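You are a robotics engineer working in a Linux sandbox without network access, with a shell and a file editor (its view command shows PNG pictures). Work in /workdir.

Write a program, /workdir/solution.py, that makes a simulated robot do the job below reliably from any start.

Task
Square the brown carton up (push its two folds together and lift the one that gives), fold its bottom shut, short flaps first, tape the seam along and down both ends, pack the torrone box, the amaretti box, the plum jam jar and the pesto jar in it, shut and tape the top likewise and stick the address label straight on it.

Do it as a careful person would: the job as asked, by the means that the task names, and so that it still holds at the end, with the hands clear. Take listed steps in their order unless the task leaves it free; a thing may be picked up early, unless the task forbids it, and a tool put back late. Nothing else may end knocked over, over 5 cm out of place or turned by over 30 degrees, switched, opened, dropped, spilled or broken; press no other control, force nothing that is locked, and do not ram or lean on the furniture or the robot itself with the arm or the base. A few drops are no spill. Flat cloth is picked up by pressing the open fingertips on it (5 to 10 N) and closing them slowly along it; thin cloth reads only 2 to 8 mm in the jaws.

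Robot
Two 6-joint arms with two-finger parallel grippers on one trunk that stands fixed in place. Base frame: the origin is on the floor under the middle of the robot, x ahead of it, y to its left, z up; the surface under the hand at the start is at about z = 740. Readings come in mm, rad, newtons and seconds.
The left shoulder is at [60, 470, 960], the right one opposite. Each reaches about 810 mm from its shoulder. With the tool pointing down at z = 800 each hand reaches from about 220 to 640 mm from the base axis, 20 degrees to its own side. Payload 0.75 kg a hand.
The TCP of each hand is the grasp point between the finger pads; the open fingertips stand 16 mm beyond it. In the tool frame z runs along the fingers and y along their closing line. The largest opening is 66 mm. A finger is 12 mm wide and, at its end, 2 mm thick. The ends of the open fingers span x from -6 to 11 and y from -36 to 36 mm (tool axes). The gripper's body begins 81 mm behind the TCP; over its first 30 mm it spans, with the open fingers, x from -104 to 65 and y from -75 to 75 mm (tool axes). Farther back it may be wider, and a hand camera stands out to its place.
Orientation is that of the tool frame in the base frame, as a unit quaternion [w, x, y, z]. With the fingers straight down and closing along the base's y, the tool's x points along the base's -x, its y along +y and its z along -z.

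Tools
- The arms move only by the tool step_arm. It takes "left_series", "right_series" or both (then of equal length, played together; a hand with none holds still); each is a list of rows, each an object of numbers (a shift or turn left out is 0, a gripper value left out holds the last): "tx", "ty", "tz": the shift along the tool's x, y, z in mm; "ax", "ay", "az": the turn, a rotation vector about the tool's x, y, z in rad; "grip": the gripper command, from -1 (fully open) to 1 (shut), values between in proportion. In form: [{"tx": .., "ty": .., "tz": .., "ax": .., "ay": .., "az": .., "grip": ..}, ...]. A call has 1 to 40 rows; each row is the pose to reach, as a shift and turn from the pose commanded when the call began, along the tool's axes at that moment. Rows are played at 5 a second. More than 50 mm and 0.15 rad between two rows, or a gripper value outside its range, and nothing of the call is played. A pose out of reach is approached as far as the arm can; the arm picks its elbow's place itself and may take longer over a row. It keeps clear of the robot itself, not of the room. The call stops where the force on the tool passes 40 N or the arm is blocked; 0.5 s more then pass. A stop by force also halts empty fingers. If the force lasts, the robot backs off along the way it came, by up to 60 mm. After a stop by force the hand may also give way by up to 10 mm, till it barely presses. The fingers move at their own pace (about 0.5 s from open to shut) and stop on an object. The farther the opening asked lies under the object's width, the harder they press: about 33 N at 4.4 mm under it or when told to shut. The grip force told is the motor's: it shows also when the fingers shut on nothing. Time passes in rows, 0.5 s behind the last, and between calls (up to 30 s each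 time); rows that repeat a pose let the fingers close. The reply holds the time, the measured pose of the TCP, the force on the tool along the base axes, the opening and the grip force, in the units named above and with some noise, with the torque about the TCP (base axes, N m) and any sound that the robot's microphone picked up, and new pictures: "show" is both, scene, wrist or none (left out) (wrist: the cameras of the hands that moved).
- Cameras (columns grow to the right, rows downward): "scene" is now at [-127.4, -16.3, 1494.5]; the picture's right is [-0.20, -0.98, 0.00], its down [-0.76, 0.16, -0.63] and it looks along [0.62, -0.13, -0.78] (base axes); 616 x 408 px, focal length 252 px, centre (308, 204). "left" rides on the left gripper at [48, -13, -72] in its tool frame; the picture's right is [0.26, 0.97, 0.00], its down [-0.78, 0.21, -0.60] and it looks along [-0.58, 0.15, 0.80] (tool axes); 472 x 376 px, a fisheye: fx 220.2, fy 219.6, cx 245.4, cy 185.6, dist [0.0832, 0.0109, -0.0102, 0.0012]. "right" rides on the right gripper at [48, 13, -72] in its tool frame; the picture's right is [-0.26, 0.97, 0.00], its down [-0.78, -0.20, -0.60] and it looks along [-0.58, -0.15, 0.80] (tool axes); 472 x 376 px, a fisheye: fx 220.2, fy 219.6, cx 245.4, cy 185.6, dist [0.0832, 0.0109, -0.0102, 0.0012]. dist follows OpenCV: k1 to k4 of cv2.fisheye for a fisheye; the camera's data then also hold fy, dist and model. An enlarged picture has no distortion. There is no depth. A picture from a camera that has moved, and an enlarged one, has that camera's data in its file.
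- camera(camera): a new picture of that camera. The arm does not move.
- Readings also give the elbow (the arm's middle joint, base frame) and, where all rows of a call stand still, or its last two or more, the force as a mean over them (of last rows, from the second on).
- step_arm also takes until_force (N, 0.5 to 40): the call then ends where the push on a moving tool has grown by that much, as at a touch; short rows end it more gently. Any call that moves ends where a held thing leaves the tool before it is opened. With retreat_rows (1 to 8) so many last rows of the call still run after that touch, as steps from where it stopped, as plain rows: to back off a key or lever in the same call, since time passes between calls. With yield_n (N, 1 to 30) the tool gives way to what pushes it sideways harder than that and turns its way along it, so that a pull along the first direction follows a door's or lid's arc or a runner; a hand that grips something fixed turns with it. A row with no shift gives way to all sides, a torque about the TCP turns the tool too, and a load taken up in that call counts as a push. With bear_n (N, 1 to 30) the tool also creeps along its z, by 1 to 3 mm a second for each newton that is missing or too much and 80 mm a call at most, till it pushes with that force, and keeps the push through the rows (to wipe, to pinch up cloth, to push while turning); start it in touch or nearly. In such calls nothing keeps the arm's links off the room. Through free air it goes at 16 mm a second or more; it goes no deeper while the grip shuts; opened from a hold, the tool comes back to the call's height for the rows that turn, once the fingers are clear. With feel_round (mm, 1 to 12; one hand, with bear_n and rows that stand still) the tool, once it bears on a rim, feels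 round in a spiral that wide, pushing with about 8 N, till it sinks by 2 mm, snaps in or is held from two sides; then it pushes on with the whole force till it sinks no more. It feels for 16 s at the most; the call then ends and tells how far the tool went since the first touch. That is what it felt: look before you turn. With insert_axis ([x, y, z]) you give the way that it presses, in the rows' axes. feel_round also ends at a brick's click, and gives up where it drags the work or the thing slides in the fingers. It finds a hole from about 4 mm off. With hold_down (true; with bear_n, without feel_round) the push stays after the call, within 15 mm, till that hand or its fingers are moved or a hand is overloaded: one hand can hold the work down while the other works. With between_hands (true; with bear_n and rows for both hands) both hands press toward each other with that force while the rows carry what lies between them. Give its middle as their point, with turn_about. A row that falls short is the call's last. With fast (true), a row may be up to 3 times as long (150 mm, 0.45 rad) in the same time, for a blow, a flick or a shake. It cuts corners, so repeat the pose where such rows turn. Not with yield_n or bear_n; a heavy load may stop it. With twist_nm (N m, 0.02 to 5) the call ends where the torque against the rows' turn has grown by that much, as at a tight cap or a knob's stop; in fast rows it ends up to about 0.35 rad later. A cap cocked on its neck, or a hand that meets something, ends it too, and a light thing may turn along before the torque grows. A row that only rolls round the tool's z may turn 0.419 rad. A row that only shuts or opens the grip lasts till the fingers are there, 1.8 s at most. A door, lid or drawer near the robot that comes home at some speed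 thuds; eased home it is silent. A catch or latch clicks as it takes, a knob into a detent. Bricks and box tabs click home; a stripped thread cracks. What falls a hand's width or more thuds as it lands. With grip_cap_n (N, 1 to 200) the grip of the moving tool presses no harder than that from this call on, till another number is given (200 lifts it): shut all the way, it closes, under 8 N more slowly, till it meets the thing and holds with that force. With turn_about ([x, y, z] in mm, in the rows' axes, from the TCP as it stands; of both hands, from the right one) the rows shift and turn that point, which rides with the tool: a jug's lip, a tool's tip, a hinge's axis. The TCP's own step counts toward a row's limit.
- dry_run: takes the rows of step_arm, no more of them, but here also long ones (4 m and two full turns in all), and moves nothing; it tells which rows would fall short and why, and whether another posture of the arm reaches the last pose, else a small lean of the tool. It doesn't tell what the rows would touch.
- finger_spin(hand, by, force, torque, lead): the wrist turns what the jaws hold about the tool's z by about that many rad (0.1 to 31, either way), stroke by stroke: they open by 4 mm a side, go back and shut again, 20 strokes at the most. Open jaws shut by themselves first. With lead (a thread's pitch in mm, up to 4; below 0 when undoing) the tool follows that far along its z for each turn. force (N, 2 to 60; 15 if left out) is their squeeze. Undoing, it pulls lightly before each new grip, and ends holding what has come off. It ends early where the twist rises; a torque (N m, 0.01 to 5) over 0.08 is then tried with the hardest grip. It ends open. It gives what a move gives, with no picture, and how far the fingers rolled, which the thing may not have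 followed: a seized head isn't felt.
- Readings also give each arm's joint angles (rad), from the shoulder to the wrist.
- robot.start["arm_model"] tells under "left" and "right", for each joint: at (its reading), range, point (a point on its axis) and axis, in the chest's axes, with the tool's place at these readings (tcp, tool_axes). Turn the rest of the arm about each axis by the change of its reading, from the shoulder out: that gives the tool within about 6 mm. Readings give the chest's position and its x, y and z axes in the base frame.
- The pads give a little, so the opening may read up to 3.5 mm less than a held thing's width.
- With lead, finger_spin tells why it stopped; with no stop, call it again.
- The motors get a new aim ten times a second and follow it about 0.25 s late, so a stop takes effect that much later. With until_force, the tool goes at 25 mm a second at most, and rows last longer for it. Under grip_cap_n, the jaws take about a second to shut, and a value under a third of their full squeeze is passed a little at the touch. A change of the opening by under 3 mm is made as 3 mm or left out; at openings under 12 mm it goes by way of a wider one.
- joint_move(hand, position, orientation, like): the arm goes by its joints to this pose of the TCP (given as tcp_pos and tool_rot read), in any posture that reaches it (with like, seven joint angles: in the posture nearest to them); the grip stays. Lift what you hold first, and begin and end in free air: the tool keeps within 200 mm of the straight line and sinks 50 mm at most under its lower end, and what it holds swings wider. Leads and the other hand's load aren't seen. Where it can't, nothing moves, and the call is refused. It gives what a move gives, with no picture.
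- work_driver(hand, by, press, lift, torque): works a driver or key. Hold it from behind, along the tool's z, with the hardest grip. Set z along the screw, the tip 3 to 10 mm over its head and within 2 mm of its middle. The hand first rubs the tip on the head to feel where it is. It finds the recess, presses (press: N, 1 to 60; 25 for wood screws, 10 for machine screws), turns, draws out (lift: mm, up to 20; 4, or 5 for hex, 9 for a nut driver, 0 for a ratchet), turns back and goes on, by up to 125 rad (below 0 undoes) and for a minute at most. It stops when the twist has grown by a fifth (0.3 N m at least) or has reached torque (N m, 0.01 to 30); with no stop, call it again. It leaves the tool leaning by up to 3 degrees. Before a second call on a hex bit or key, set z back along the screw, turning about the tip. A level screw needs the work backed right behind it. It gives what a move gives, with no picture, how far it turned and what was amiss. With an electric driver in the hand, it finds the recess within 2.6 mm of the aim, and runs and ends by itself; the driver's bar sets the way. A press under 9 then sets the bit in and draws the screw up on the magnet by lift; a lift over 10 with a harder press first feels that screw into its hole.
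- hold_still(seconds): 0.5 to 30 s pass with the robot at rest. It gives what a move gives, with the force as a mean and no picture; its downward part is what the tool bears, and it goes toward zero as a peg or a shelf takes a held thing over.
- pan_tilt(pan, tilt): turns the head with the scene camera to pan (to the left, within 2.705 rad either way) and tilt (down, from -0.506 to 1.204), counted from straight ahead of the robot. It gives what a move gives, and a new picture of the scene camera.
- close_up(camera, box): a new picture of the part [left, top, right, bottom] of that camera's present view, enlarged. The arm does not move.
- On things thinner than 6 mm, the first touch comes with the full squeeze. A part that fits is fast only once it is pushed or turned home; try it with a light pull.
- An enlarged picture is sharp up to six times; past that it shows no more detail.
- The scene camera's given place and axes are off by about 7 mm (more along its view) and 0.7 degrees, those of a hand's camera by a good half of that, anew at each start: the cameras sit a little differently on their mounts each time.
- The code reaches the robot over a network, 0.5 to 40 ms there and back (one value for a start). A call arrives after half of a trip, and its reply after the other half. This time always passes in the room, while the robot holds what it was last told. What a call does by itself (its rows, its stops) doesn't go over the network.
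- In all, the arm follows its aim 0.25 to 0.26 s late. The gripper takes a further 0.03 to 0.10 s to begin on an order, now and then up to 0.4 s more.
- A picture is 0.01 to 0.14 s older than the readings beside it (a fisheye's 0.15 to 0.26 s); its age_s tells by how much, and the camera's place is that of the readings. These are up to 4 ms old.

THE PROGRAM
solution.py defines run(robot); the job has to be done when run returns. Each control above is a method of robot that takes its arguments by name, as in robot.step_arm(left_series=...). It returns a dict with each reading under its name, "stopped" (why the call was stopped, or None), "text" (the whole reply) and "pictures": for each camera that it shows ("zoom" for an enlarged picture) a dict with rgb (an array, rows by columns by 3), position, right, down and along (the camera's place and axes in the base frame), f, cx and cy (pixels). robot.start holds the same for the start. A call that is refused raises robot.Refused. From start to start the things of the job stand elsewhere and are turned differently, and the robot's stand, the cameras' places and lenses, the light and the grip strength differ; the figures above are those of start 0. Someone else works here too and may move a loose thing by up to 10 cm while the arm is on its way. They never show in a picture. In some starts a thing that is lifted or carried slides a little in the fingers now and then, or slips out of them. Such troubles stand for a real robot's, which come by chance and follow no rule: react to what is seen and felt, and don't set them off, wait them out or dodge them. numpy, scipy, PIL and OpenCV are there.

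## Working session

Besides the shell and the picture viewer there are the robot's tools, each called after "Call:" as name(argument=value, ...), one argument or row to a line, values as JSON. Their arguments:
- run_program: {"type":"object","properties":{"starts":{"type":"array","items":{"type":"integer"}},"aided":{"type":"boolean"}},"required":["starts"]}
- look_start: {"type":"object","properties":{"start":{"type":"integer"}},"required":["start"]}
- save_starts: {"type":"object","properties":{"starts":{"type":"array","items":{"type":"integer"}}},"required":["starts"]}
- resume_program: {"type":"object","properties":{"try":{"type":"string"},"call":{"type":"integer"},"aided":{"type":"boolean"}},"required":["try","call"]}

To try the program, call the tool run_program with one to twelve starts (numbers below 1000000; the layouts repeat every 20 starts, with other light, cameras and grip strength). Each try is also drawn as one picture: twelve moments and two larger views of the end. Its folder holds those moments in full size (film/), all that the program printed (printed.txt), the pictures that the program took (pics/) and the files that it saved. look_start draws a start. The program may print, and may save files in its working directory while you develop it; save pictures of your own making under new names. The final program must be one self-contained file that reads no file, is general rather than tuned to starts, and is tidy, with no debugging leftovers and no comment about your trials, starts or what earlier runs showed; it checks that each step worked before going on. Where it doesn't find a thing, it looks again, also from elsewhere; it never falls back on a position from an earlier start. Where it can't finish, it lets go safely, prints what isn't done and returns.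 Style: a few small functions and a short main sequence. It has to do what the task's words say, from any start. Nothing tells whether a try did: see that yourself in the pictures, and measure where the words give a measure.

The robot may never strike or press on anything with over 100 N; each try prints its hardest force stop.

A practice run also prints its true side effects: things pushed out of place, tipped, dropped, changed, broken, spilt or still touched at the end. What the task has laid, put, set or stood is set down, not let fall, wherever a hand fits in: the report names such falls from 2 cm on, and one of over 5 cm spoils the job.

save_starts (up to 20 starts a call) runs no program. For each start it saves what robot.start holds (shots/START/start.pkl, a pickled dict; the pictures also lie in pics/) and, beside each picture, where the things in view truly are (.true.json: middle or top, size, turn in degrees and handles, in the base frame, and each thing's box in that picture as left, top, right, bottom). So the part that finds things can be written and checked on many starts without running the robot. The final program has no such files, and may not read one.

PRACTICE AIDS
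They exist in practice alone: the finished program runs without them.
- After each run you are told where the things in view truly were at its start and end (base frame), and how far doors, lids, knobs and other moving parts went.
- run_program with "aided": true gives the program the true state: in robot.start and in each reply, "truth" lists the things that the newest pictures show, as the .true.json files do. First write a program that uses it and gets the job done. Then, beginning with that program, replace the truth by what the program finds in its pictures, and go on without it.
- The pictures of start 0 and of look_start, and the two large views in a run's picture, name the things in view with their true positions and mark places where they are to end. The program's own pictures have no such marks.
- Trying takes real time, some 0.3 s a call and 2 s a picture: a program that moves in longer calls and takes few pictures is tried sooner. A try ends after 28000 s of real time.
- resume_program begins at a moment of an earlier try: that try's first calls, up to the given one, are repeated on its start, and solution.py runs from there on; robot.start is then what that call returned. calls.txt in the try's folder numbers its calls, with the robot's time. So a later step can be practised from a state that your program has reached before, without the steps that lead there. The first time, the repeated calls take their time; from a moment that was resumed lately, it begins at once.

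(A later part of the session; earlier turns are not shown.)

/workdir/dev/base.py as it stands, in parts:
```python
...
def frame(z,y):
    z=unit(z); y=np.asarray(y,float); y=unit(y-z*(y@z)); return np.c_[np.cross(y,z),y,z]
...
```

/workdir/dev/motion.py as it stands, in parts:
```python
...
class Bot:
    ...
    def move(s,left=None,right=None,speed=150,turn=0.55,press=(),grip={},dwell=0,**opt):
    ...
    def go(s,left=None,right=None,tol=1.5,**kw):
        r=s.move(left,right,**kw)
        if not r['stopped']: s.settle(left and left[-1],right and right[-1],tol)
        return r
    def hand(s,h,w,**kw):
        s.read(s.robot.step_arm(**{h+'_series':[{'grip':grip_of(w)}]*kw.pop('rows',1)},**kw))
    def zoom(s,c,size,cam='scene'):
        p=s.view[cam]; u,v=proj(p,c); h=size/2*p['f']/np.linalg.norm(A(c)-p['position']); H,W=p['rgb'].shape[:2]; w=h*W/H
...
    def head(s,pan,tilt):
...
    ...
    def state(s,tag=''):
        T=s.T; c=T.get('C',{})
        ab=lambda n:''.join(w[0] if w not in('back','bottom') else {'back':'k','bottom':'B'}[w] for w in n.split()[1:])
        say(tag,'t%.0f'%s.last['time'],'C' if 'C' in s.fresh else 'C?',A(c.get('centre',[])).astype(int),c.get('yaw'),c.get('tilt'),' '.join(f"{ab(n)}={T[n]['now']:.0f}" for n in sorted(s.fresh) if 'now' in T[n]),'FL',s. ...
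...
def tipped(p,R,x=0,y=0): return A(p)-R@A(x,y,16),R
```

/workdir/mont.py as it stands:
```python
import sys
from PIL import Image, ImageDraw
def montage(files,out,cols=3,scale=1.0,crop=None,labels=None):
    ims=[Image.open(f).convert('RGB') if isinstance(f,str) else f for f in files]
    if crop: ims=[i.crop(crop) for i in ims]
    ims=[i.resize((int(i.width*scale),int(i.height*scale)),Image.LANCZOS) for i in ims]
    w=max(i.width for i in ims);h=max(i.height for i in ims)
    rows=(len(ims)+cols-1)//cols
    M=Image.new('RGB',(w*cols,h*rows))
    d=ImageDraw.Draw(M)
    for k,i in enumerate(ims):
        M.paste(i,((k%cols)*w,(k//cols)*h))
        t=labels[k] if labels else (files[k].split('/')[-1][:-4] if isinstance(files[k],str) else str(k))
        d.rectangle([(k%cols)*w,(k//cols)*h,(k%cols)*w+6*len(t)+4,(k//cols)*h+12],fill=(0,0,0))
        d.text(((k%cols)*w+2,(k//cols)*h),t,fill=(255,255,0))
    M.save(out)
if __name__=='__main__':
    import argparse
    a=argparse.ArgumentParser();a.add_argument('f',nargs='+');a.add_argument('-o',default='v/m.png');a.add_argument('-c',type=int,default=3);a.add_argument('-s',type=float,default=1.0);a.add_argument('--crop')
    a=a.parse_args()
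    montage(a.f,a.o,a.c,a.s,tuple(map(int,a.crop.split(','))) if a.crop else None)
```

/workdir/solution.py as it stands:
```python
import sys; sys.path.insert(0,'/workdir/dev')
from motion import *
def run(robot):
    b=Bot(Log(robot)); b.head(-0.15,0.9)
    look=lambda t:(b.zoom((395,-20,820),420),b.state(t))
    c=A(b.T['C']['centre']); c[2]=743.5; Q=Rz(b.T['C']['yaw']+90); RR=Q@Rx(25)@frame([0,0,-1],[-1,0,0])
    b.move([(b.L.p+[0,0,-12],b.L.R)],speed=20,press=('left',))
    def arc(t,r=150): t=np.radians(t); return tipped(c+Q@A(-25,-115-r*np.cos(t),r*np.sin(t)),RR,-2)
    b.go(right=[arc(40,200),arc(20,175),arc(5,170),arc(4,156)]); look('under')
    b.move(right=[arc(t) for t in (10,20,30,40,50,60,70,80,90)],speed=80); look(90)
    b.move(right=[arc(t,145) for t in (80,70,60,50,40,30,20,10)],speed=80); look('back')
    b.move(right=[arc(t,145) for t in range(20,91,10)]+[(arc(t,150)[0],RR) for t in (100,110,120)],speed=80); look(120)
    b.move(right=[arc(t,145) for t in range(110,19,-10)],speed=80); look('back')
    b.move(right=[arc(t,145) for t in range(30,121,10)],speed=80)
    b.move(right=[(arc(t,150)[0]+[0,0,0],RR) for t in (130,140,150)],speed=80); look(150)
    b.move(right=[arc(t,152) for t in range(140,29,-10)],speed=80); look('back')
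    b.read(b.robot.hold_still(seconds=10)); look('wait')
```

```bash
cd /workdir && cat dev/base.py dev/motion.py
```

```text
import numpy as np, cv2, time
from scipy.spatial.transform import Rotation as Rot
np.set_printoptions(precision=1,suppress=True,linewidth=200)
A=lambda *x: np.array(x[0] if len(x)==1 else x,float)
def unit(v): v=np.asarray(v,float); return v/np.linalg.norm(v)
def q2R(q): return Rot.from_quat([q[1],q[2],q[3],q[0]]).as_matrix()
def R2q(R): x,y,z,w=Rot.from_matrix(R).as_quat(); return [float(w),float(x),float(y),float(z)]
def rv(v): return Rot.from_rotvec(v).as_matrix()
def lg(R): return Rot.from_matrix(R).as_rotvec()
def Rz(d): return rv([0,0,np.radians(d)])
def Rx(d): return rv([np.radians(d),0,0])
def Ry(d): return rv([0,np.radians(d),0])
def frame(z,y):
    z=unit(z); y=np.asarray(y,float); y=unit(y-z*(y@z)); return np.c_[np.cross(y,z),y,z]
DOWN=frame([0,0,-1],[0,1,0])
class Kin:
    def __init__(s,m,chest=(0,0,960)):
        k=[0,1,3,4,5,6]
        s.at=A(m['at'])[k]; s.rng=A(m['range'])[k]; s.pt=A(m['point'])[k]+A(chest); s.ax=np.array([unit(m['axis'][i]) for i in k])
        s.tcp=A(m['tcp'])+A(chest); s.R0=Rot.from_matrix(A(m['tool_axes']).T).as_matrix()
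    def fk(s,q,full=False):
        R=np.eye(3);t=np.zeros(3);P=[];X=[]
        for i in range(6):
            p=R@s.pt[i]+t;a=R@s.ax[i];P.append(p);X.append(a)
            Q=cv2.Rodrigues(a*(q[i]-s.at[i]))[0];R=Q@R;t=Q@(t-p)+p
        p=R@s.tcp+t
        if full: return p,R@s.R0,np.array(P),np.array(X)
        return p,R@s.R0
    def ik(s,p,R,q,n=60):
        q=np.array(q,float)
        for _ in range(n):
            a,B,P,X=s.fk(q,True)
            e=np.r_[p-a,200*cv2.Rodrigues(R@B.T)[0].ravel()]
            if np.linalg.norm(e)<0.05: break
            J=np.r_[np.cross(X,a-P).T,200*X.T]
            d=np.linalg.solve(J.T@J+25*np.eye(6),J.T@e)
            d*=min(1,0.4/np.abs(d).max())
            q=np.clip(q+d,s.rng[:,0],s.rng[:,1])
        return q,np.linalg.norm(e)
def proj(p,X):
    d=np.asarray(X,float)-p['position']; x,y,z=d@p['right'],d@p['down'],d@p['along']
    if p.get('model')=='fisheye':
        r=np.hypot(x,y)+1e-9; t=np.arctan2(r,z); k=p['dist']; td=t*(1+k[0]*t**2+k[1]*t**4+k[2]*t**6+k[3]*t**8)
        return np.stack([p['cx']+p['f']*td*x/r,p['cy']+p['fy']*td*y/r],-1)
    return np.stack([p['cx']+p['f']*x/z,p['cy']+p.get('fy',p['f'])*y/z],-1)
import pickle
class Log:
    """wraps the robot; keeps every call and reply (without pixels) in log.pkl"""
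    def __init__(s,robot):
        s.r=robot; s.start=robot.start; s.Refused=robot.Refused; s.f=open('log.pkl','wb'); s.put('start',{},robot.start)
    def put(s,name,kw,r):
        d={k:v for k,v in r.items() if k!='pictures'}
        d['pictures']={c:{a:b for a,b in p.items() if a!='rgb'} for c,p in r.get('pictures',{}).items()}
        pickle.dump((name,kw,d),s.f); s.f.flush()
    def note(s,**kw): pickle.dump(('note',kw,None),s.f); s.f.flush()
    def __getattr__(s,name):
        def call(**kw):
            r=getattr(s.r,name)(**kw); s.put(name,kw,r); return r
        return call
def readlog(run):
    out=[];f=open(run+'/log.pkl','rb')
    while True:
        try: out.append(pickle.load(f))
        except EOFError: return out
import json,glob
def loadpic(f):
    p=json.load(open(f[:-4]+'.json'))
    for k in ('position','right','down','along','dist'):
        if k in p: p[k]=A(p[k])
    p['rgb']=cv2.imread(f)[:,:,::-1].copy(); return p
def ortho(p,x0,x1,y0,y1,z,s=1.0):
    xs=np.arange(x1,x0,-s);ys=np.arange(y1,y0,-s)
    X=np.stack([*np.meshgrid(xs,ys,indexing='ij'),np.full((len(xs),len(ys)),z)],-1)
    uv=proj(p,X).astype(np.float32)
    return cv2.remap(p['rgb'],uv[...,0]-0.5,uv[...,1]-0.5,cv2.INTER_LINEAR)
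def draw(p,segs,col=(255,0,0),im=None,k=1):
    if im is None: im=cv2.resize(p['rgb'],None,fx=k,fy=k,interpolation=cv2.INTER_CUBIC)
    for a,b in segs:
        P=proj(p,A(a)+np.linspace(0,1,12)[:,None]*(A(b)-A(a)))
        cv2.polylines(im,[np.clip((P*k-0.5)*16,-1e6,1e6).astype(np.int32)],False,col,1,cv2.LINE_AA,4)
    return im
from calib import *
import os
SIX=[0,1,3,4,5,6]
SAG=A(0,-1.88,-2.0,-13,-10,0)*1e-3; FRIC=A(4.3,4.2,2.0,3,3,7.3)*1e-3; LOADFRIC=A(0,.85,1.3,0,0,0)*1e-3
KEYS=('tx','ty','tz','ax','ay','az')
def grip_of(w): return float(np.clip(1-w/33,-1,1))
class Arm:
    def __init__(s,side,start,model,x):
        s.side=side; s.kin=Kin(model[side]); s.x=x
        s.off=np.radians(x[:6]); s.t=x[6:9]; s.Rb=rv(np.radians([x[9],x[10],0]))
        s.read(start); s.dirn=np.zeros(6); s.qc=s.q+s.bias(s.q,s.dirn); s.grip=-1.0 if s.width>60 else (1.0 if abs(start[side+'_finger_force'])>1.5 else grip_of(s.width))
    def read(s,r):
        s.q=A(r[s.side+'_joint angles'])[SIX]; s.force=A(r[s.side+'_wrist_force']); s.width=r[s.side+'_gripper_width']
        p,R=s.fk(s.q); s.p=p+A(r[s.side+'_tcp_pos'])-s.kin.fk(s.q)[0]; s.R=R
    def fk(s,q):
        p,R=s.kin.fk(q+s.off); o=s.kin.pt[0]; return s.Rb@(p-o)+o+s.t,s.Rb@R
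    def ik(s,p,R,q):
        o=s.kin.pt[0]; q,e=s.kin.ik(s.Rb.T@(p-o-s.t)+o,s.Rb.T@R,q+s.off); return q-s.off,e
    def solutions(s,p,R):
        out=[]
        w=p-R[:,2]*200-s.kin.pt[1]; a=np.arctan2(w[1],w[0])*s.kin.ax[0][2]
        for q3 in (0,1.5,-1.5,2.9,-2.9):
            for q4 in (1,-1):
                for q5 in (-2,0,2):
                    q,e=s.ik(p,R,A(a,0.3,1.5,q3,q4,q5))
                    if e<0.5 and not any(np.abs(q-o).max()<0.05 for o in out): out.append(q)
        return out
    def bias(s,q,d):
        p,R,P,X=s.kin.fk(q,True); G=np.zeros(6)
        for c,o,m in ((P[2],2,1.2),(P[4],4,1.0),(p-R[:,2]*110-R[:,0]*15,6,0.8)):
            G[:o]-=m*9.81e-3*np.cross(X[:o],c-P[:o])[:,2]
        return SAG*G+d*(FRIC+LOADFRIC*np.abs(G))
    def plan(s,poses,comp=1.0):
        q=s.q.copy(); d=s.dirn.copy(); out=[]
        for p,R in poses:
            q1,e=s.ik(p,R,q)
            if e>3: print('unreachable',s.side,p,round(e,1),q1.round(2).tolist())
            d=np.clip(d+(q1-q)/0.002,-1,1); q=q1; out.append((q+s.bias(q,d*comp),d))
        return out
    def rows(s,plan,grips):
        p0,R0=s.kin.fk(s.qc); out=[]
        for (qc,d),g in zip(plan,grips):
            p,R=s.kin.fk(qc); row=dict(zip(KEYS,map(float,np.r_[R0.T@(p-p0),lg(R0.T@R)])))
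            if g is not None: row['grip']=float(g)
            out.append(row)
        return out
    def sync(s):
        lo,hi=s.bias(s.q,-np.ones(6)),s.bias(s.q,np.ones(6))
        e=np.clip(s.qc-s.q,lo,hi); s.dirn=(2*e-lo-hi)/(hi-lo); s.qc=s.q+e
def between(a,b,t): return a[0]+(b[0]-a[0])*t, rv(lg(b[1]@a[1].T)*t)@a[1]
class Bot:
    def __init__(s,robot):
        n=os.getcwd().split('start')[-1].split('_')[0]; f=f'/workdir/state/x{n}.pkl'; s.x=x=pickle.load(open(f,'rb')) if os.path.exists(f) else np.zeros(43)
        m=robot.start.get('arm_model')
        if m: pickle.dump(m,open(f'/workdir/state/m{n}.pkl','wb'))
        else: m=pickle.load(open(f'/workdir/state/m{n}.pkl','rb'))
        s.view={}; s.fix={}; s.truth(robot.start); s.shots=[]
        s.robot=robot; s.arm={h:Arm(h,robot.start,m,x[k:k+17]) for h,k in (('left',3),('right',20))}; s.L,s.R=s.arm['left'],s.arm['right']; s.last=robot.start
    def read(s,r):
        s.last=r
        for a in s.arm.values(): a.read(r)
        return r
    def jump(s,h,p,R,like=None):
        a=s.arm[h]; p=A(p)
        S=a.solutions(p,R); ref=a.q if like is None else A(like)
        q=min(S,key=lambda q:np.abs((q-ref)*[1,1,1,1,1,.5]).sum()+3*np.maximum(0,np.abs(q[[3,5]])-2.6).sum())
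        d=np.sign(q-a.q); qc=q+a.bias(q,d); pc,Rc=a.kin.fk(qc)
        s.read(s.robot.joint_move(hand=h,position=list(pc),orientation=R2q(Rc),like=list(np.insert(qc,2,0))))
        a.qc=qc; a.sync()
    def move(s,left=None,right=None,speed=150,turn=0.55,press=(),grip={},dwell=0,**opt):
        W={h:[(s.arm[h].p,s.arm[h].R)]+[(A(p),R) for p,R in w] for h,w in (('left',left),('right',right)) if w}
        n=max(map(len,W.values())); P={h:[] for h in W}
        for w in W.values(): w+=[w[-1]]*(n-len(w))
        for i in range(n-1):
            k=int(np.ceil(max(max(np.linalg.norm(w[i+1][0]-w[i][0])/(speed/5),np.linalg.norm(lg(w[i+1][1]@w[i][1].T))/(turn/5),0.01) for w in W.values())))
            for h,w in W.items(): P[h]+=[between(w[i],w[i+1],(j+1)/k) for j in range(k)]
        for h in P: P[h]+=[P[h][-1]]*dwell
        plans={h:s.arm[h].plan(P[h]) for h in P}; N=len(next(iter(P.values())))
        for i in range(0,N,40):
            kw={h+'_series':s.arm[h].rows(pl[i:i+40],[grip.get(h)]*40) for h,pl in plans.items()}
            r=s.read(s.robot.step_arm(**kw,**opt))
            for h,pl in plans.items():
                a=s.arm[h]; a.qc,a.dirn=pl[i:i+40][-1]
                if r['stopped']: a.qc=a.q+a.bias(a.q,np.zeros(6))
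                if h not in press: a.sync()
            if r['stopped']: break
        return r
    def settle(s,left=None,right=None,tol=1.0,**kw):
        for _ in range(3):
            T={h:[t] for h,t in (('left',left),('right',right)) if t and np.linalg.norm(s.arm[h].p-t[0])>tol}
            if not T: return
            s.move(**T,**kw)
    def go(s,left=None,right=None,tol=1.5,**kw):
        r=s.move(left,right,**kw)
        if not r['stopped']: s.settle(left and left[-1],right and right[-1],tol)
        return r
    def hand(s,h,w,**kw):
        s.read(s.robot.step_arm(**{h+'_series':[{'grip':grip_of(w)}]*kw.pop('rows',1)},**kw))
    def zoom(s,c,size,cam='scene'):
        p=s.view[cam]; u,v=proj(p,c); h=size/2*p['f']/np.linalg.norm(A(c)-p['position']); H,W=p['rgb'].shape[:2]; w=h*W/H
        r=s.robot.close_up(camera=cam,box=[int(max(0,u-w)),int(max(0,v-h)),int(min(W,u+w)),int(min(H,v+h))]); s.truth(r); return s.keep(shifted(r['pictures']['zoom'],*s.fix[cam]))
    def head(s,pan,tilt):
        r=s.read(s.robot.pan_tilt(pan=pan,tilt=tilt)); p=r['pictures']['scene']; s.fix['scene']=head_fix(s.x[37:],p); s.view['scene']=shifted(p,*s.fix['scene']); s.truth(r)
    def cam(s,h):
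        r=s.robot.camera(camera=h); a=s.arm[h]; s.fix[h]=hand_fix(a.kin,a.x,a.q); s.view[h]=shifted(r['pictures'][h],*s.fix[h]); s.truth(r); return s.keep(s.view[h])
    def keep(s,p):
        p['hands']={h:(a.p,a.R,a.width) for h,a in s.arm.items()}; p['T']={n:s.T[n] for n in s.fresh}; s.shots.append(p); pickle.dump(p,open('p%03d.pkl'%len(s.shots),'wb')); return p
    def truth(s,r):
        if not hasattr(s,'T'): s.T={}
        s.fresh=[]
        for t in r.get('truth',[]): n=t['name'].replace('brown carton','C'); s.T[n]=t; s.fresh.append(n)
    def state(s,tag=''):
        T=s.T; c=T.get('C',{})
        ab=lambda n:''.join(w[0] if w not in('back','bottom') else {'back':'k','bottom':'B'}[w] for w in n.split()[1:])
        say(tag,'t%.0f'%s.last['time'],'C' if 'C' in s.fresh else 'C?',A(c.get('centre',[])).astype(int),c.get('yaw'),c.get('tilt'),' '.join(f"{ab(n)}={T[n]['now']:.0f}" for n in sorted(s.fresh) if 'now' in T[n]),'FL',s.L.force.round(),'FR',s.R.force.round())
def say(*a):
    with open('say.txt','a') as f: print(*a,file=f)
def tipped(p,R,x=0,y=0): return A(p)-R@A(x,y,16),R
```

```bash
cd /workdir && cat dev/vision.py dev/calib.py dev/t5.py; cat runs/007_*/solution.py; cat last.sh
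```

```text
from base import *
from scipy.optimize import least_squares
from scipy.ndimage import map_coordinates
TABLE=740.0
LEN,WID,THICK,FLAP=230.0,160.0,3.5,81.5
HALF={'long':55.6,'short':52.0}
CUBE=np.array([[i,j,k] for i in(-1,1) for j in(-1,1) for k in(-1,1)],float)
def carton_boxes(R,t,theta=90,bottom=(0,0,0,0),top=(0,0,0,0)):
    """walls front,right,back,left, then per wall bottom and top flap. Frame: origin mid inner face of front wall; x right, y to top opening, z inward"""
    th=np.radians(theta); d=A(np.cos(th),0,np.sin(th))*WID; a,b=A(-LEN/2,0,0),A(LEN/2,0,0); v=A(0,1,0)
    ring=[a,b,b+d,a+d]; out=[]
    for i in range(4):
        p,q=ring[i],ring[(i+1)%4]; u=unit(q-p); n=np.cross(u,v); h=HALF['short' if i%2 else 'long']; w=np.linalg.norm(q-p)/2
        c=(p+q)/2-n*THICK/2; out.append((c,np.c_[u,v,n],A(w+1.5,h,THICK/2)))
        for s,ang in ((-1,bottom[i]),(1,top[i])):
            f=s*v*np.cos(np.radians(ang))+n*np.sin(np.radians(ang))
            out.append((c+s*h*v+f*FLAP/2,np.c_[u,f,np.cross(u,f)],A(w-1.5,FLAP/2,THICK/2)))
    C,M,H=map(np.array,zip(*out))
    return C@R.T+t,R@M,H
def hits(eye,X,boxes,grow=0.0):
    """fraction of the way from eye to each X at which the ray first meets a box (inf: none)"""
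    C,M,H=boxes; o=np.einsum('bi,bij->bj',eye-C,M); d=np.einsum('ni,bij->nbj',X-eye,M); d=np.where(np.abs(d)<1e-9,1e-9,d)
    t1,t2=(-H-grow-o)/d,(H+grow-o)/d; near,far=np.minimum(t1,t2).max(2),np.maximum(t1,t2).min(2)
    return np.where((near<far)&(far>0),near,np.inf).min(1)
def contour(eye,boxes,step=8.0,inner=False):
    """sample points of the outline seen from eye: box number, place in that box (-1..1), outward direction"""
    C,M,H=boxes; B=[];U=[];N=[]
    for b in range(len(C)):
        e=(eye-C[b])@M[b]
        for k in range(3):
            if H[b,k]<4: continue
            i,j=(k+1)%3,(k+2)%3; n=int(2*H[b,k]/step)+1
            for si in(-1,1):
                for sj in(-1,1):
                    if (si*e[i]>H[b,i])==(sj*e[j]>H[b,j]): continue
                    u=np.zeros((n,3)); u[:,i]=si; u[:,j]=sj; u[:,k]=(np.arange(n)+.5)/n*2-1
                    w=unit(np.cross(M[b][:,k],C[b]+M[b]@(u[0]*H[b])-eye)); w*=np.sign(w@(si*M[b][:,i]+sj*M[b][:,j]))
                    B.append(np.full(n,b));U.append(u);N.append(np.tile(w,(n,1)))
    B,U,N=map(np.concatenate,(B,U,N)); X=on_boxes(boxes,B,U)
    t=hits(eye,X+0.3*N,boxes); keep=(t>1) if inner else np.isinf(t)&np.isinf(hits(eye,X+6*N,boxes))
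    return B[keep],U[keep],N[keep]
def on_boxes(boxes,B,U):
    C,M,H=boxes; return C[B]+np.einsum('nij,nj->ni',M[B],U*H[B])
def soft(pic):
    if 'soft' not in pic: pic['soft']=cv2.GaussianBlur(pic['rgb'].astype(np.float32),(0,0),0.7)
    return pic['soft']
def warmth(c): return np.log((c[...,0]+8)/(c[...,2]+8))
def snap(pic,X,N,reach,inside,outside,gap=3):
    """for model points X with outward directions N: the strongest colour step across each within reach pixels"""
    u=proj(pic,X); n=proj(pic,X+N)-u
    t=proj(pic,X+np.cross(N,(X-pic['position'])/np.linalg.norm(X-pic['position'],axis=1)[:,None]))-u
    m=np.c_[t[:,1],-t[:,0]]; n=m*(np.sign(np.sum(m*n,1))/np.linalg.norm(m,axis=1))[:,None]
    s=np.arange(-reach-gap,reach+gap+.01,.25); P=(u[:,None]+s[None,:,None]*n[:,None]-.5).astype(np.float32)
    c=cv2.remap(soft(pic),P[...,0],P[...,1],cv2.INTER_LINEAR,borderValue=(np.nan,)*3); g=4*gap
    a,b=c[:,:-2*g],c[:,2*g:]; way=a-b; way/=np.linalg.norm(way,axis=2,keepdims=True)+1e-6
    step=np.sum((c[:,g-3:-g-3]-c[:,g+3:-g+3 or None])*way,2)
    ahead=((X-pic['position'])@pic['along']>20)[:,None]
    step=np.where(inside(a)&outside(b)&ahead&np.isfinite(step),step,0); k=step.argmax(1)
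    return u+s[g:-g][k][:,None]*n,n,step.max(1)>6
is_card=lambda c:(warmth(c)>0.25)&(c[...,0]<1.55*c[...,1])&(c[...,0]>30)
is_table=lambda c:warmth(c)<-0.18
def shifted(pic,R,t):
    q=dict(pic); q['position']=R@pic['position']+t
    for k in ('right','down','along'): q[k]=R@pic[k]
    return q
def boxsegs(boxes):
    S=[]
    for c,m,h in zip(*boxes):
        P=c+(CUBE*h)@m.T; S+=[(P[i],P[j]) for i in range(8) for j in range(i) if bin(i^j).count('1')==1]
    return S
from vision import *
SIX=[0,1,3,4,5,6]
# per arm: 6 joint offsets, 3 shift and 2 tilt of the mount, 6 of the hand camera
ARM_SD=A(1.2,.6,.6,4,2.5,1.5,5,5,4,.5,.5,3,3,6,.3,.3,.3); HEAD_SD=A(4,4,14,.5,.5,.5)
def true_tool(kin,x,q):
    p,R=kin.fk(q+np.radians(x[:6])); Rb=rv(np.radians([x[9],x[10],0])); o=kin.pt[0]
    return Rb@(p-o)+o+x[6:9],Rb@R
def hand_fix(kin,x,q):
    p0,R0=kin.fk(q); p,R=true_tool(kin,x,q); c=A(48,0,-72); Q=rv(np.radians(x[14:17]))
    D=R@Q@R0.T; return D,p+R@(c+x[11:14]-Q@c)-D@p0
def head_fix(x,pic):
    M=np.c_[pic['right'],pic['down'],pic['along']]; D=rv(M@np.radians(x[3:])); c=pic['position']
    return D,c+M@x[:3]-D@c
def flat_boxes(c): return carton_boxes(Rz(c[2]),A(c[0],c[1],TABLE+THICK),2.0)
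def calibrate(kins,shots,flat,fixed=False,geo=None):
    """shots: (camera, q or full scene picture, picture)"""
    sl={'left':slice(3,20),'right':slice(20,37),'scene':slice(37,43)}
    sd=np.r_[[.01]*3 if fixed else [30,30,5],ARM_SD,ARM_SD,HEAD_SD]; x0=np.r_[flat,np.zeros(40)]; x=x0.copy()
    def seen(s,x):
        cam,q,pic=s; return shifted(pic,*(head_fix(x[sl[cam]],q) if cam=='scene' else hand_fix(kins[cam],x[sl[cam]],q)))
    for s in shots: soft(s[2])
    for reach in (5,3,1.5,.8,.5):
        boxes=flat_boxes(x); obs=[]
        for s in shots:
            p=seen(s,x); B,U,N=contour(p['position'],boxes,10); X=on_boxes(boxes,B,U)
            uv,n,ok=snap(p,X,N,max(2,round(np.radians(reach)*p['f'])),is_card,is_table); obs.append((B[ok],U[ok],uv[ok],n[ok]))
        def miss(k,x,boxes):
            B,U,uv,n=obs[k]; return np.sum((proj(seen(shots[k],x),on_boxes(boxes,B,U))-uv)*n,1)*min(1,450/shots[k][2]['f'])
        for it in range(3):
            Hs=np.diag(1/sd**2); g=(x-x0)/sd**2; res=[]; bx=[flat_boxes(x+0.01*np.eye(43)[i]) for i in range(3)]; boxes=flat_boxes(x)
            for k,s in enumerate(shots):
                r=miss(k,x,boxes); idx=np.r_[0:3,sl[s[0]]]; res.append(r)
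                J=np.array([(miss(k,x+0.01*np.eye(43)[i],bx[i] if i<3 else boxes)-r)/0.01 for i in idx]).T
                w=1/(1+(r/max(.5,reach*.7))**2); Hs[np.ix_(idx,idx)]+=J.T@(J*w[:,None]); g[idx]+=J.T@(w*r)
            x=x-np.linalg.solve(Hs,g)
    return x,res,np.sqrt(np.diag(np.linalg.inv(Hs))),[seen(s,x) for s in shots]
def look_poses(kin,side,centre,n,seed=0):
    rng=np.random.default_rng(seed); sg=1 if side=='left' else -1; out=[]
    for _ in range(6000):
        p=A(rng.uniform(270,500),centre[1]+sg*rng.uniform(-100,300),rng.uniform(900,1050))
        z=unit(A(0,-sg*.35,-1)+rng.normal(0,.5,3)*[1,1,0]); R=frame(z,Rz(rng.uniform(-180,180))@A(0,1,0))
        eye=p+R@A(48,-13*sg,-72)
        if unit(centre-eye)@(R@unit([-.31,.08*sg,1.01]))<0.94 or z[2]>-.45 or np.linalg.norm(centre-eye)>480 or p[2]+(R@A(-104,0,-95))[2]<900: continue
        w=p-200*z-kin.pt[1]; q,e=kin.ik(p,R,A(np.arctan2(w[1],w[0])*kin.ax[0][2],.3,1.5,0,1,0),25)
        if e<1 and np.all(q>kin.rng[:,0]+.3) and np.all(q<kin.rng[:,1]-.3) and q[4]>.3 and abs(q[3])<1.8: out.append(q)
        if len(out)>=4*n: break
    pick=[out.pop(0)]
    while len(pick)<n and out: pick.append(out.pop(int(np.argmax([min(np.linalg.norm((q-o)*[3,2,2,1.5,1.5,.7]) for o in pick) for q in out]))))
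    return sorted(pick,key=lambda q:q[5]*np.sign(pick[0][5]))
import sys; sys.path[:0]=['/workdir/dev','/workdir']
from calib import *
np.set_printoptions(precision=2,suppress=True,linewidth=200)
for run in sys.argv[1:]:
    m,shots,flat=pickle.load(open(run+'/shots.pkl','rb')); kins={h:Kin(m[h]) for h in m}
    for fixed in (True,False):
        t=time.time(); x,res,sd,seen=calibrate(kins,shots,flat,fixed)
        print(run,len(shots),'%.1fs'%(time.time()-t),'med',np.median(np.abs(np.concatenate(res))).round(2),'flat',x[:3]-flat,'head',x[37:])
        if fixed: print(' L',x[3:20]); print(' R',x[20:37]); pickle.dump(x,open(run+'/x.pkl','wb'))
print(sd)
import sys; sys.path.insert(0,'/workdir/dev')
from motion import *
from calib import *
def run(robot):
    b=Bot(Log(robot)); b.truth(robot.start); c=b.T['C']; flat=A(*c['centre'][:2],c['yaw']); mid=A(*flat[:2],745)+Rz(flat[2])@A(80,0,0); shots=[]
    b.jump('left',(280,480,1080),DOWN); b.jump('right',(280,-560,1080),DOWN)
    b.head(np.arctan2(mid[1],mid[0]+150),0.9); full=b.view['scene']
    for d in (-100,100): shots.append(('scene',full,b.zoom(mid+Rz(flat[2])@A(d,0,0),330)))
    for h,park in (('right',-560),('left',480)):
        a=b.arm[h]
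        for q in look_poses(a.kin,h,mid,12):
            p,R=a.kin.fk(q)
            try: b.read(b.robot.joint_move(hand=h,position=list(p),orientation=R2q(R),like=list(np.insert(q,2,0))))
            except robot.Refused as e: say(e); continue
            b.read(b.robot.hold_still(seconds=0.5))
            shots.append((h,a.q.copy(),b.cam(h)))
        b.jump(h,(280,park,1080),DOWN,like=(0,0,1.7,0,1.5,0))
    pickle.dump((robot.start['arm_model'],shots,flat),open('shots.pkl','wb'))
import sys; sys.path.insert(0,'/workdir/dev')
from motion import *
from calib import *
def run(robot):
    b=Bot(Log(robot)); b.truth(robot.start); c=b.T['C']; flat=A(*c['centre'][:2],c['yaw']); mid=A(*flat[:2],745)+Rz(flat[2])@A(80,0,0); shots=[]
    b.jump('left',(280,480,1080),DOWN); b.jump('right',(280,-560,1080),DOWN)
    b.head(np.arctan2(mid[1],mid[0]+150),0.9); full=b.view['scene']
    for d in (-100,100): shots.append(('scene',full,b.zoom(mid+Rz(flat[2])@A(d,0,0),330)))
    for h,park in (('right',-560),('left',480)):
        a=b.arm[h]
        for q in look_poses(a.kin,h,mid,12):
            p,R=a.kin.fk(q)
            try: b.read(b.robot.joint_move(hand=h,position=list(p),orientation=R2q(R),like=list(np.insert(q,2,0))))
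            except robot.Refused as e: say(e); continue
            b.read(b.robot.hold_still(seconds=0.5))
            shots.append((h,a.q.copy(),b.cam(h)))
        b.jump(h,(280,park,1080),DOWN,like=(0,0,1.7,0,1.5,0))
    pickle.dump((robot.start['arm_model'],shots,flat),open('shots.pkl','wb'))
import sys; sys.path.insert(0,'/workdir/dev')
from motion import *
from calib import *
def run(robot):
    b=Bot(Log(robot)); b.truth(robot.start); c=b.T['C']; flat=A(*c['centre'][:2],c['yaw']); mid=A(*flat[:2],745)+Rz(flat[2])@A(80,0,0); shots=[]
    b.jump('left',(280,480,1080),DOWN); b.jump('right',(280,-560,1080),DOWN)
    b.head(np.arctan2(mid[1],mid[0]+150),0.9); full=b.view['scene']
    for d in (-100,100): shots.append(('scene',full,b.zoom(mid+Rz(flat[2])@A(d,0,0),330)))
    for h,park in (('right',-560),('left',480)):
        a=b.arm[h]
        for q in look_poses(a.kin,h,mid,12):
            p,R=a.kin.fk(q)
            try: b.read(b.robot.joint_move(hand=h,position=list(p),orientation=R2q(R),like=list(np.insert(q,2,0))))
            except robot.Refused as e: say(e); continue
            b.read(b.robot.hold_still(seconds=0.5))
            shots.append((h,a.q.copy(),b.cam(h)))
        b.jump(h,(280,park,1080),DOWN,like=(0,0,1.7,0,1.5,0))
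    pickle.dump((robot.start['arm_model'],shots,flat),open('shots.pkl','wb'))
#!/bin/bash
# prints the log of the newest run(s) and makes a montage of its close-ups
R=$(ls -d /workdir/runs/*/ | sort | tail -1); echo $R; cat $R/say.txt 2>/dev/null | cut -c1-260; tail -5 $R/printed.txt | cut -c1-300
F=$(ls $R/pics/*.png | grep -v -e /000_ -e scene); [ -n "$F" ] && python3 /workdir/mont.py $F -c ${1:-3} -s ${2:-0.75} -o /workdir/v/a.png
```

Call:
resume_program(
  try="010_start14",
  call=31,
  aided=true,
)

```text
start 14: the program ran to its end; ended at 87 s after 21 calls; force stops 0; side effects: none; picture: runs/011_start14/film.png
truly, at the start (base frame, mm): brown carton middle [395.0, -20.0, 742.0], turned -90.0 degrees; torrone box middle [360.0, 195.0, 755.0], turned -89.0 degrees; brown carton inside top [345.0, -20.0, 823.0], turned -90.0 degrees; amaretti box middle [443.0, 190.0, 758.0], turned -89.0 degrees; plum jam jar middle [271.0, 140.0, 770.0], turned -75.0 degrees; pesto jar middle [370.0, 320.0, 770.0], turned 120.0 degrees; address label middle [555.0, 190.0, 815.0], turned -90.0 degrees; brown carton left bottom flap middle [303.0, 15.0, 748.0], turned to 0.0 degrees (shut 90.0, open 0.0); brown carton front bottom flap middle [299.0, -20.0, 742.0], turned to 0.0 degrees (shut 90.0, open 0.0); brown carton back bottom flap middle [299.0, -180.0, 751.0], turned to 0.0 degrees (shut 90.0, open 0.0); brown carton left wall middle [395.0, 15.0, 748.0], turned to 2.0 degrees (shut 90.0, open 0.0); brown carton back wall middle [395.0, -180.0, 751.0], turned to 178.0 degrees (shut 90.0, open 0.0); brown carton left top flap middle [487.0, 15.0, 748.0], turned to 0.0 degrees (shut 90.0, open 0.0); brown carton front top flap middle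 [491.0, -20.0, 742.0], turned to 0.0 degrees (shut 90.0, open 0.0); label feeder middle [581.0, 190.0, 777.0], turned -90.0 degrees; brown carton back top flap middle [491.0, -180.0, 751.0], turned to 0.0 degrees (shut 90.0, open 0.0)
truly, at the end (base frame, mm): brown carton middle [393.0, 47.0, 742.0], turned -83.0 degrees; torrone box middle [355.0, 226.0, 755.0], turned -83.0 degrees; brown carton inside top [344.0, 41.0, 823.0], turned -83.0 degrees; amaretti box middle [440.0, 227.0, 758.0], turned -83.0 degrees; plum jam jar middle [265.0, 174.0, 770.0], turned -72.0 degrees; pesto jar middle [370.0, 320.0, 770.0], turned 120.0 degrees; address label middle [555.0, 190.0, 815.0], turned -90.0 degrees; brown carton back bottom flap middle [316.0, -113.0, 800.0], turned to 0.0 degrees (shut 90.0, open 0.0); brown carton right wall middle [416.0, -142.0, 769.0], turned to 20.0 degrees (shut 90.0, open 0.0); brown carton front bottom flap middle [298.0, 36.0, 742.0], turned to 0.2 degrees (shut 90.0, open 0.0); brown carton right bottom flap middle [325.0, -153.0, 769.0], turned to -0.1 degrees (shut 90.0, open 0.0); brown carton left bottom flap middle [296.0, 76.0, 772.0], turned to 0.9 degrees (shut 90.0, open 0.0); brown carton back wall middle [411.0, -102.0, 800.0], turned to 160.0 degrees (shut 90.0, open 0.0); red tape gun middle [419.0, -396.0, 769.0], turned 10.0 degrees; brown carton right top flap middle [508.0, -131.0, 769.0], turned to -0.0 degrees (shut 90.0, open 0.0); brown carton back top flap middle [507.0, -90.0, 800.0], turned to 0.1 degrees (shut 90.0, open 0.0)
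truly, parts that move: brown carton left bottom flap turns from 90 (shut) to 0 (open) degrees: 0 at the start, 0 to 2.8 on the way, 0.9 at the end; brown carton front bottom flap turns from 90 (shut) to 0 (open) degrees: 0 at the start, 0 to 0.6 on the way, 0.2 at the end; brown carton back bottom flap turns from 90 (shut) to 0 (open) degrees: 0 at the start, 0 to 0 on the way, 0 at the end; brown carton left wall turns from 90 (shut) to 0 (open) degrees: 2 at the start, 2 to 70.3 on the way, 20 at the end; brown carton back wall turns from 90 (shut) to 0 (open) degrees: 178 at the start, 109.7 to 178 on the way, 160 at the end; brown carton left top flap turns from 90 (shut) to 0 (open) degrees: 0 at the start, -0.1 to 5.5 on the way, 0.7 at the end; brown carton front top flap turns from 90 (shut) to 0 (open) degrees: 0 at the start, 0 to 0.9 on the way, 0.4 at the end; brown carton back top flap turns from 90 (shut) to 0 (open) degrees: 0 at the start, 0 to 0.1 on the way, 0.1 at the end
```

```bash
cd /workdir && cat runs/010_start14/calls.txt | cut -c1-150; cat runs/010_start14/solution.py
```

```text
1 1.3 s pan_tilt
2 3.6 s joint_move
3 6.5 s joint_move
4 7.5 s step_arm
5 8.4 s step_arm
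6 9.5 s step_arm
7 10.5 s step_arm
8 11.2 s step_arm
9 11.9 s step_arm
10 13.7 s step_arm
11 14.4 s step_arm
12 15.5 s step_arm
13 19.7 s step_arm
14 19.7 s close_up
15 21.4 s step_arm
16 21.5 s close_up
17 23.2 s joint_move
18 24.6 s step_arm
19 25.5 s step_arm
20 26.2 s step_arm
21 27.0 s step_arm
22 27.7 s step_arm
23 28.5 s step_arm
24 28.5 s close_up
25 31.6 s step_arm
26 31.7 s close_up
27 34.0 s step_arm
28 34.0 s close_up
29 38.6 s step_arm
30 38.6 s close_up
31 41.0 s step_arm
32 41.0 s close_up
import sys; sys.path.insert(0,'/workdir/dev')
from motion import *
def run(robot):
    b=Bot(Log(robot)); b.head(-0.15,0.9)
    look=lambda t:(b.zoom((395,-40,820),420),b.state(t))
    RL=frame([0,0,-1],[-1,0,0])
    RR=Rx(25)@frame([0,0,-1],[-1,0,0])
    b.jump('left',(380,110,880),RL); b.jump('right',(365,-320,880),RR)
    b.hand('left',36); b.hand('right',30)
    b.go([tipped((380,100,790),RL,8)],[tipped((365,-303,790),RR,-2)])
    b.go([tipped((380,100,742),RL,8)],[tipped((365,-303,747),RR,-2)],speed=40)
    b.move([tipped((380,97,742),RL,8)],[tipped((365,-292,747),RR,-2)],speed=20,press=('left','right'))
    def arc(t,r=156,y=-135): t=np.radians(t); return tipped((365,y-r*np.cos(t),743.5+r*np.sin(t)-2),RR,-2)
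    b.move(right=[arc(t) for t in (3,6,10,15,20,30,40,50,55)],speed=60,press=('right',)); look(55)
    b.move([tipped((380,104,760),RL,8),tipped((380,150,900),RL,8)]); look('left off')
    c=A(b.T['C']['centre']); RP=frame([1,0,-1.1],[0,1,0]); p=c+[-118,-45,0]
    b.jump('left',p+[-70,0,120],RP); b.hand('left',66)
    b.go([tipped(p+[-30,0,25],RP,8),tipped(p+[0,0,8],RP,8)]); b.move([tipped(p+[0,0,-8],RP,8)],speed=20,press=('left',)); look('pressed')
    y=b.T['C']['centre'][1]-115
    for T in ([60,70,80,90],[100,110,120]):
        b.move(right=[arc(t,150,y-3) for t in T],speed=60); look(T[-1])
        b.move(right=[(b.R.p+[0,-140,0],RR)],speed=80); look('back')
```

```bash
cd /workdir && ./last.sh 3 0.7
```

```text
/workdir/runs/011_start14/
under t47 C [396   6 742] -82.0 0 kBf=0 ktf=0 kw=168 fBf=1 lBf=0 ltf=-0 lw=12 rBf=-0 FL [-2.  2.  5.] FR [-3. -2.  2.]
90 t51 C [394  47 748] -83.0 3 kBf=0 ktf=0 kw=110 fBf=1 lBf=3 lw=70 rBf=-0 rtf=-0 rw=70 FL [-1.  2.  5.] FR [-6. -8. -0.]
back t55 C [393  47 742] -83.0 0 kBf=0 ktf=0 kw=160 fBf=0 ftf=0 lBf=1 lw=20 rBf=-0 FL [-1.  1.  5.] FR [0. 1. 2.]
120 t60 C [393  47 742] -83.0 0 kBf=0 ktf=0 kw=160 fBf=0 ftf=0 lBf=1 ltf=1 lw=20 rBf=-0 FL [0. 2. 4.] FR [-6. -6.  0.]
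back t64 C [393  47 742] -83.0 0 kBf=0 ktf=0 kw=160 fBf=0 ftf=0 lBf=1 lw=20 rBf=-0 FL [-1.  0.  5.] FR [2. 1. 3.]
150 t71 C [393  47 742] -83.0 0 kBf=0 ktf=0 kw=160 fBf=0 ftf=0 lBf=1 ltf=1 lw=20 rBf=-0 FL [-0.  1.  4.] FR [-5. -7.  1.]
back t76 C [393  47 742] -83.0 0 kBf=0 ktf=0 kw=160 fBf=0 ftf=0 lBf=1 lw=20 rBf=-0 FL [-1.  2.  5.] FR [1. 1. 3.]
wait t86 C [393  47 742] -83.0 0 kBf=0 ktf=0 kw=160 fBf=0 ftf=0 lBf=1 lw=20 rBf=-0 FL [-0.  0.  5.] FR [-0.  1.  2.]
```

View /workdir/v/a.png

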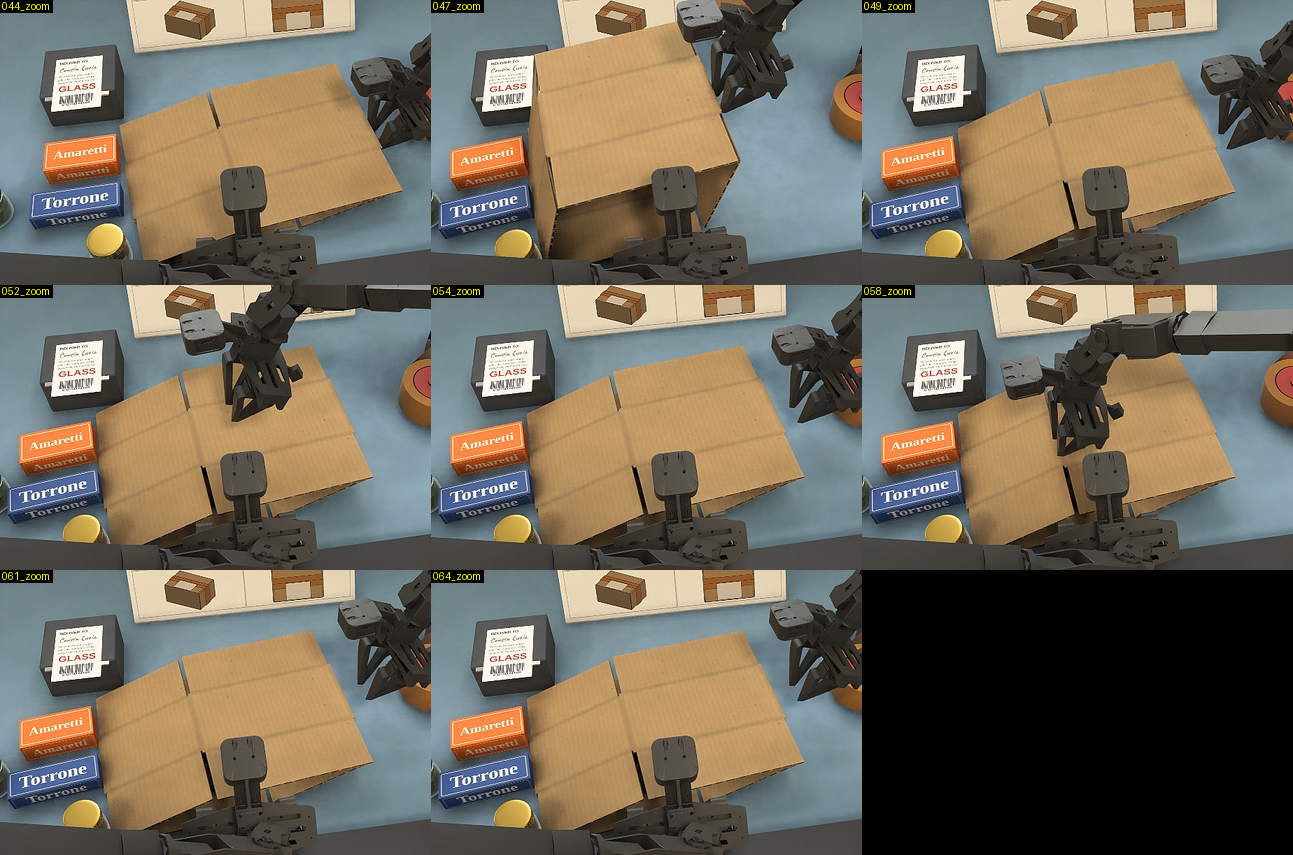

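```bash
cd /workdir && cat > solution.py <<'E'
import sys; sys.path.insert(0,'/workdir/dev')
from motion import *
def run(robot):
    b=Bot(Log(robot)); b.head(-0.15,0.9)
    look=lambda t:(b.zoom((395,-20,820),420),b.state(t))
    RL=frame([0,0,-1],[-1,0,0])
    RR=Rx(25)@frame([0,0,-1],[-1,0,0])
    c=A(b.T['C']['centre']); RP=frame([1,0,-1.1],[0,1,0]); p=c+[-118,-45,0]; p[2]=743.5
    b.hand('left',10)
    b.go([tipped(p+[-30,0,25],RP,8),tipped(p+[0,0,8],RP,8)]); b.move([tipped(p+[0,0,-25],RP,8)],speed=20,press=('left',)); look('pressed')
    for T in ([60,70,80,90],[60,80,100,110,120],[60,80,100,120,135,150]):
        c=A(b.T['C']['centre']); c[2]=743.5; Q=Rz(b.T['C']['yaw']+90); RR=Q@Rx(25)@frame([0,0,-1],[-1,0,0])
        def arc(t,r=140): t=np.radians(t); return tipped(c+Q@A(-25,-115-r*np.cos(t),r*np.sin(t)),RR,-2)
        b.move(right=[arc(t) for t in T],speed=60); look(T[-1])
        b.move(right=[arc(t) for t in range(T[-1]-10,45,-10)]+[arc(30)],speed=80); look('back')
E
cat runs/010_start14/say.txt
```

```text
55 t20 C [396 -20 742] -90.0 0 kBf=0 kw=127 fBf=0 lBf=0 ltf=-0 lw=53 rBf=-0 rtf=-0 rw=53 FL [-4.  8.  7.] FR [-1. -6. -1.]
left off t21 C [396   6 742] -82.0 0 kBf=0 ktf=0 kw=168 ftf=1 lBf=0 ltf=-0 lw=12 rBf=-0 FL [-1.  1. -3.] FR [-0. -0. -2.]
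pressed t28 C [396   6 742] -82.0 0 kBf=0 ktf=0 kw=168 fBf=1 lBf=0 ltf=-0 lw=12 rBf=-0 FL [-1.  2.  4.] FR [-0. -1. -1.]
90 t32 C [396   6 742] -82.0 0 kBf=0 ktf=0 kw=168 fBf=1 ftf=1 lBf=0 ltf=-0 lw=12 rBf=-0 FL [0. 3. 4.] FR [-5. -6. -0.]
back t34 C [396   6 742] -82.0 0 kBf=0 ktf=0 kw=168 fBf=1 lBf=0 ltf=-0 lw=12 rBf=-0 FL [-1.  3.  4.] FR [ 5.  3. -2.]
120 t39 C [396   6 742] -82.0 0 kBf=0 ktf=0 kw=168 fBf=1 ftf=1 lBf=0 ltf=-0 lw=12 rBf=-0 FL [-1.  3.  4.] FR [-5. -6. -0.]
back t41 C [396   6 742] -82.0 0 kBf=0 ktf=0 kw=168 fBf=1 lBf=0 ltf=-0 lw=12 rBf=-0 FL [-0.  2.  4.] FR [ 6.  4. -1.]
```

Call:
resume_program(
  try="010_start14",
  call=23,
  aided=true,
)

```text
start 14: the program ran to its end; ended at 62 s after 20 calls; force stops 0; side effects: none; picture: runs/012_start14/film.png
truly, at the start (base frame, mm): brown carton middle [395.0, -20.0, 742.0], turned -90.0 degrees; torrone box middle [360.0, 195.0, 755.0], turned -89.0 degrees; brown carton inside top [345.0, -20.0, 823.0], turned -90.0 degrees; amaretti box middle [443.0, 190.0, 758.0], turned -89.0 degrees; plum jam jar middle [271.0, 140.0, 770.0], turned -75.0 degrees; pesto jar middle [370.0, 320.0, 770.0], turned 120.0 degrees; address label middle [555.0, 190.0, 815.0], turned -90.0 degrees; brown carton left bottom flap middle [303.0, 15.0, 748.0], turned to 0.0 degrees (shut 90.0, open 0.0); brown carton front bottom flap middle [299.0, -20.0, 742.0], turned to 0.0 degrees (shut 90.0, open 0.0); brown carton back bottom flap middle [299.0, -180.0, 751.0], turned to 0.0 degrees (shut 90.0, open 0.0); brown carton left wall middle [395.0, 15.0, 748.0], turned to 2.0 degrees (shut 90.0, open 0.0); brown carton back wall middle [395.0, -180.0, 751.0], turned to 178.0 degrees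 (shut 90.0, open 0.0); brown carton left top flap middle [487.0, 15.0, 748.0], turned to 0.0 degrees (shut 90.0, open 0.0); brown carton front top flap middle [491.0, -20.0, 742.0], turned to 0.0 degrees (shut 90.0, open 0.0); label feeder middle [581.0, 190.0, 777.0], turned -90.0 degrees; brown carton back top flap middle [491.0, -180.0, 751.0], turned to 0.0 degrees (shut 90.0, open 0.0)
truly, at the end (base frame, mm): brown carton middle [396.0, 6.0, 742.0], turned -82.0 degrees; torrone box middle [360.0, 195.0, 755.0], turned -89.0 degrees; brown carton inside top [347.0, -1.0, 823.0], turned -82.0 degrees; amaretti box middle [443.0, 190.0, 758.0], turned -89.0 degrees; plum jam jar middle [270.0, 143.0, 770.0], turned -77.0 degrees; pesto jar middle [370.0, 320.0, 770.0], turned 120.0 degrees; address label middle [555.0, 190.0, 815.0], turned -90.0 degrees; brown carton right wall middle [423.0, -185.0, 759.0], turned to 12.2 degrees (shut 90.0, open 0.0); brown carton back wall middle [418.0, -148.0, 779.0], turned to 167.8 degrees (shut 90.0, open 0.0); brown carton right bottom flap middle [332.0, -198.0, 759.0], turned to -0.0 degrees (shut 90.0, open 0.0); brown carton front bottom flap middle [301.0, -7.0, 742.0], turned to 0.6 degrees (shut 90.0, open 0.0); brown carton left bottom flap middle [299.0, 30.0, 762.0], turned to 0.2 degrees (shut 90.0, open 0.0); brown carton back bottom flap middle [322.0, -162.0, 779.0], turned to 0.0 degrees (shut 90.0, open 0.0); brown carton right top flap middle [515.0, -172.0, 759.0], turned to -0.0 degrees (shut 90.0, open 0.0); brown carton back top flap middle [513.0, -135.0, 779.0], turned to 0.1 degrees (shut 90.0, open 0.0); red tape gun middle [419.0, -396.0, 769.0], turned 10.0 degrees
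truly, parts that move: brown carton left bottom flap turns from 90 (shut) to 0 (open) degrees: 0 at the start, 0 to 0.2 on the way, 0.2 at the end; brown carton front bottom flap turns from 90 (shut) to 0 (open) degrees: 0 at the start, 0 to 0.6 on the way, 0.6 at the end; brown carton back bottom flap turns from 90 (shut) to 0 (open) degrees: 0 at the start, 0 to 0 on the way, 0 at the end; brown carton left wall turns from 90 (shut) to 0 (open) degrees: 2 at the start, 2 to 52.7 on the way, 12.2 at the end; brown carton back wall turns from 90 (shut) to 0 (open) degrees: 178 at the start, 127.3 to 178 on the way, 167.8 at the end; brown carton left top flap turns from 90 (shut) to 0 (open) degrees: 0 at the start, -0.1 to 0 on the way, -0.1 at the end; brown carton front top flap turns from 90 (shut) to 0 (open) degrees: 0 at the start, 0 to 0.9 on the way, 0.9 at the end; brown carton back top flap turns from 90 (shut) to 0 (open) degrees: 0 at the start, 0 to 0.1 on the way, 0.1 at the end
```

```bash
cd /workdir && cat > solution.py <<'E'
import sys; sys.path.insert(0,'/workdir/dev')
from motion import *
def run(robot):
    b=Bot(Log(robot)); b.head(-0.15,0.9)
    look=lambda t:(b.zoom((395,-20,820),420),b.state(t))
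    c=A(b.T['C']['centre']); RP=frame([1,0,-1.1],[0,1,0]); p=c+[-118,-45,0]; p[2]=743.5
    b.hand('left',10)
    b.go([tipped(p+[-30,0,25],RP,8),tipped(p+[0,0,8],RP,8)]); b.move([tipped(p+[0,0,-25],RP,8)],speed=20,press=('left',)); look('pressed')
    for T in ([10,20,30,40,50,60,70,80,90],[60,80,100,110,120],[60,80,100,120,135,150]):
        c=A(b.T['C']['centre']); c[2]=743.5; Q=Rz(b.T['C']['yaw']+90); RR=Q@Rx(25)@frame([0,0,-1],[-1,0,0])
        def arc(t,r=140): t=np.radians(t); return tipped(c+Q@A(-25,-115-r*np.cos(t),r*np.sin(t)),RR,-2)
        if T[0]==10: b.go(right=[arc(40,200),arc(20,175),arc(5,170),arc(4,156)]); look('under')
        b.move(right=[arc(t,150 if t<35 else 140) for t in T],speed=60); look(T[-1])
        b.move(right=[arc(t) for t in range(T[-1]-10,25,-10)]+[arc(20)],speed=80); look('back')
E
```

```text
(no output)
```

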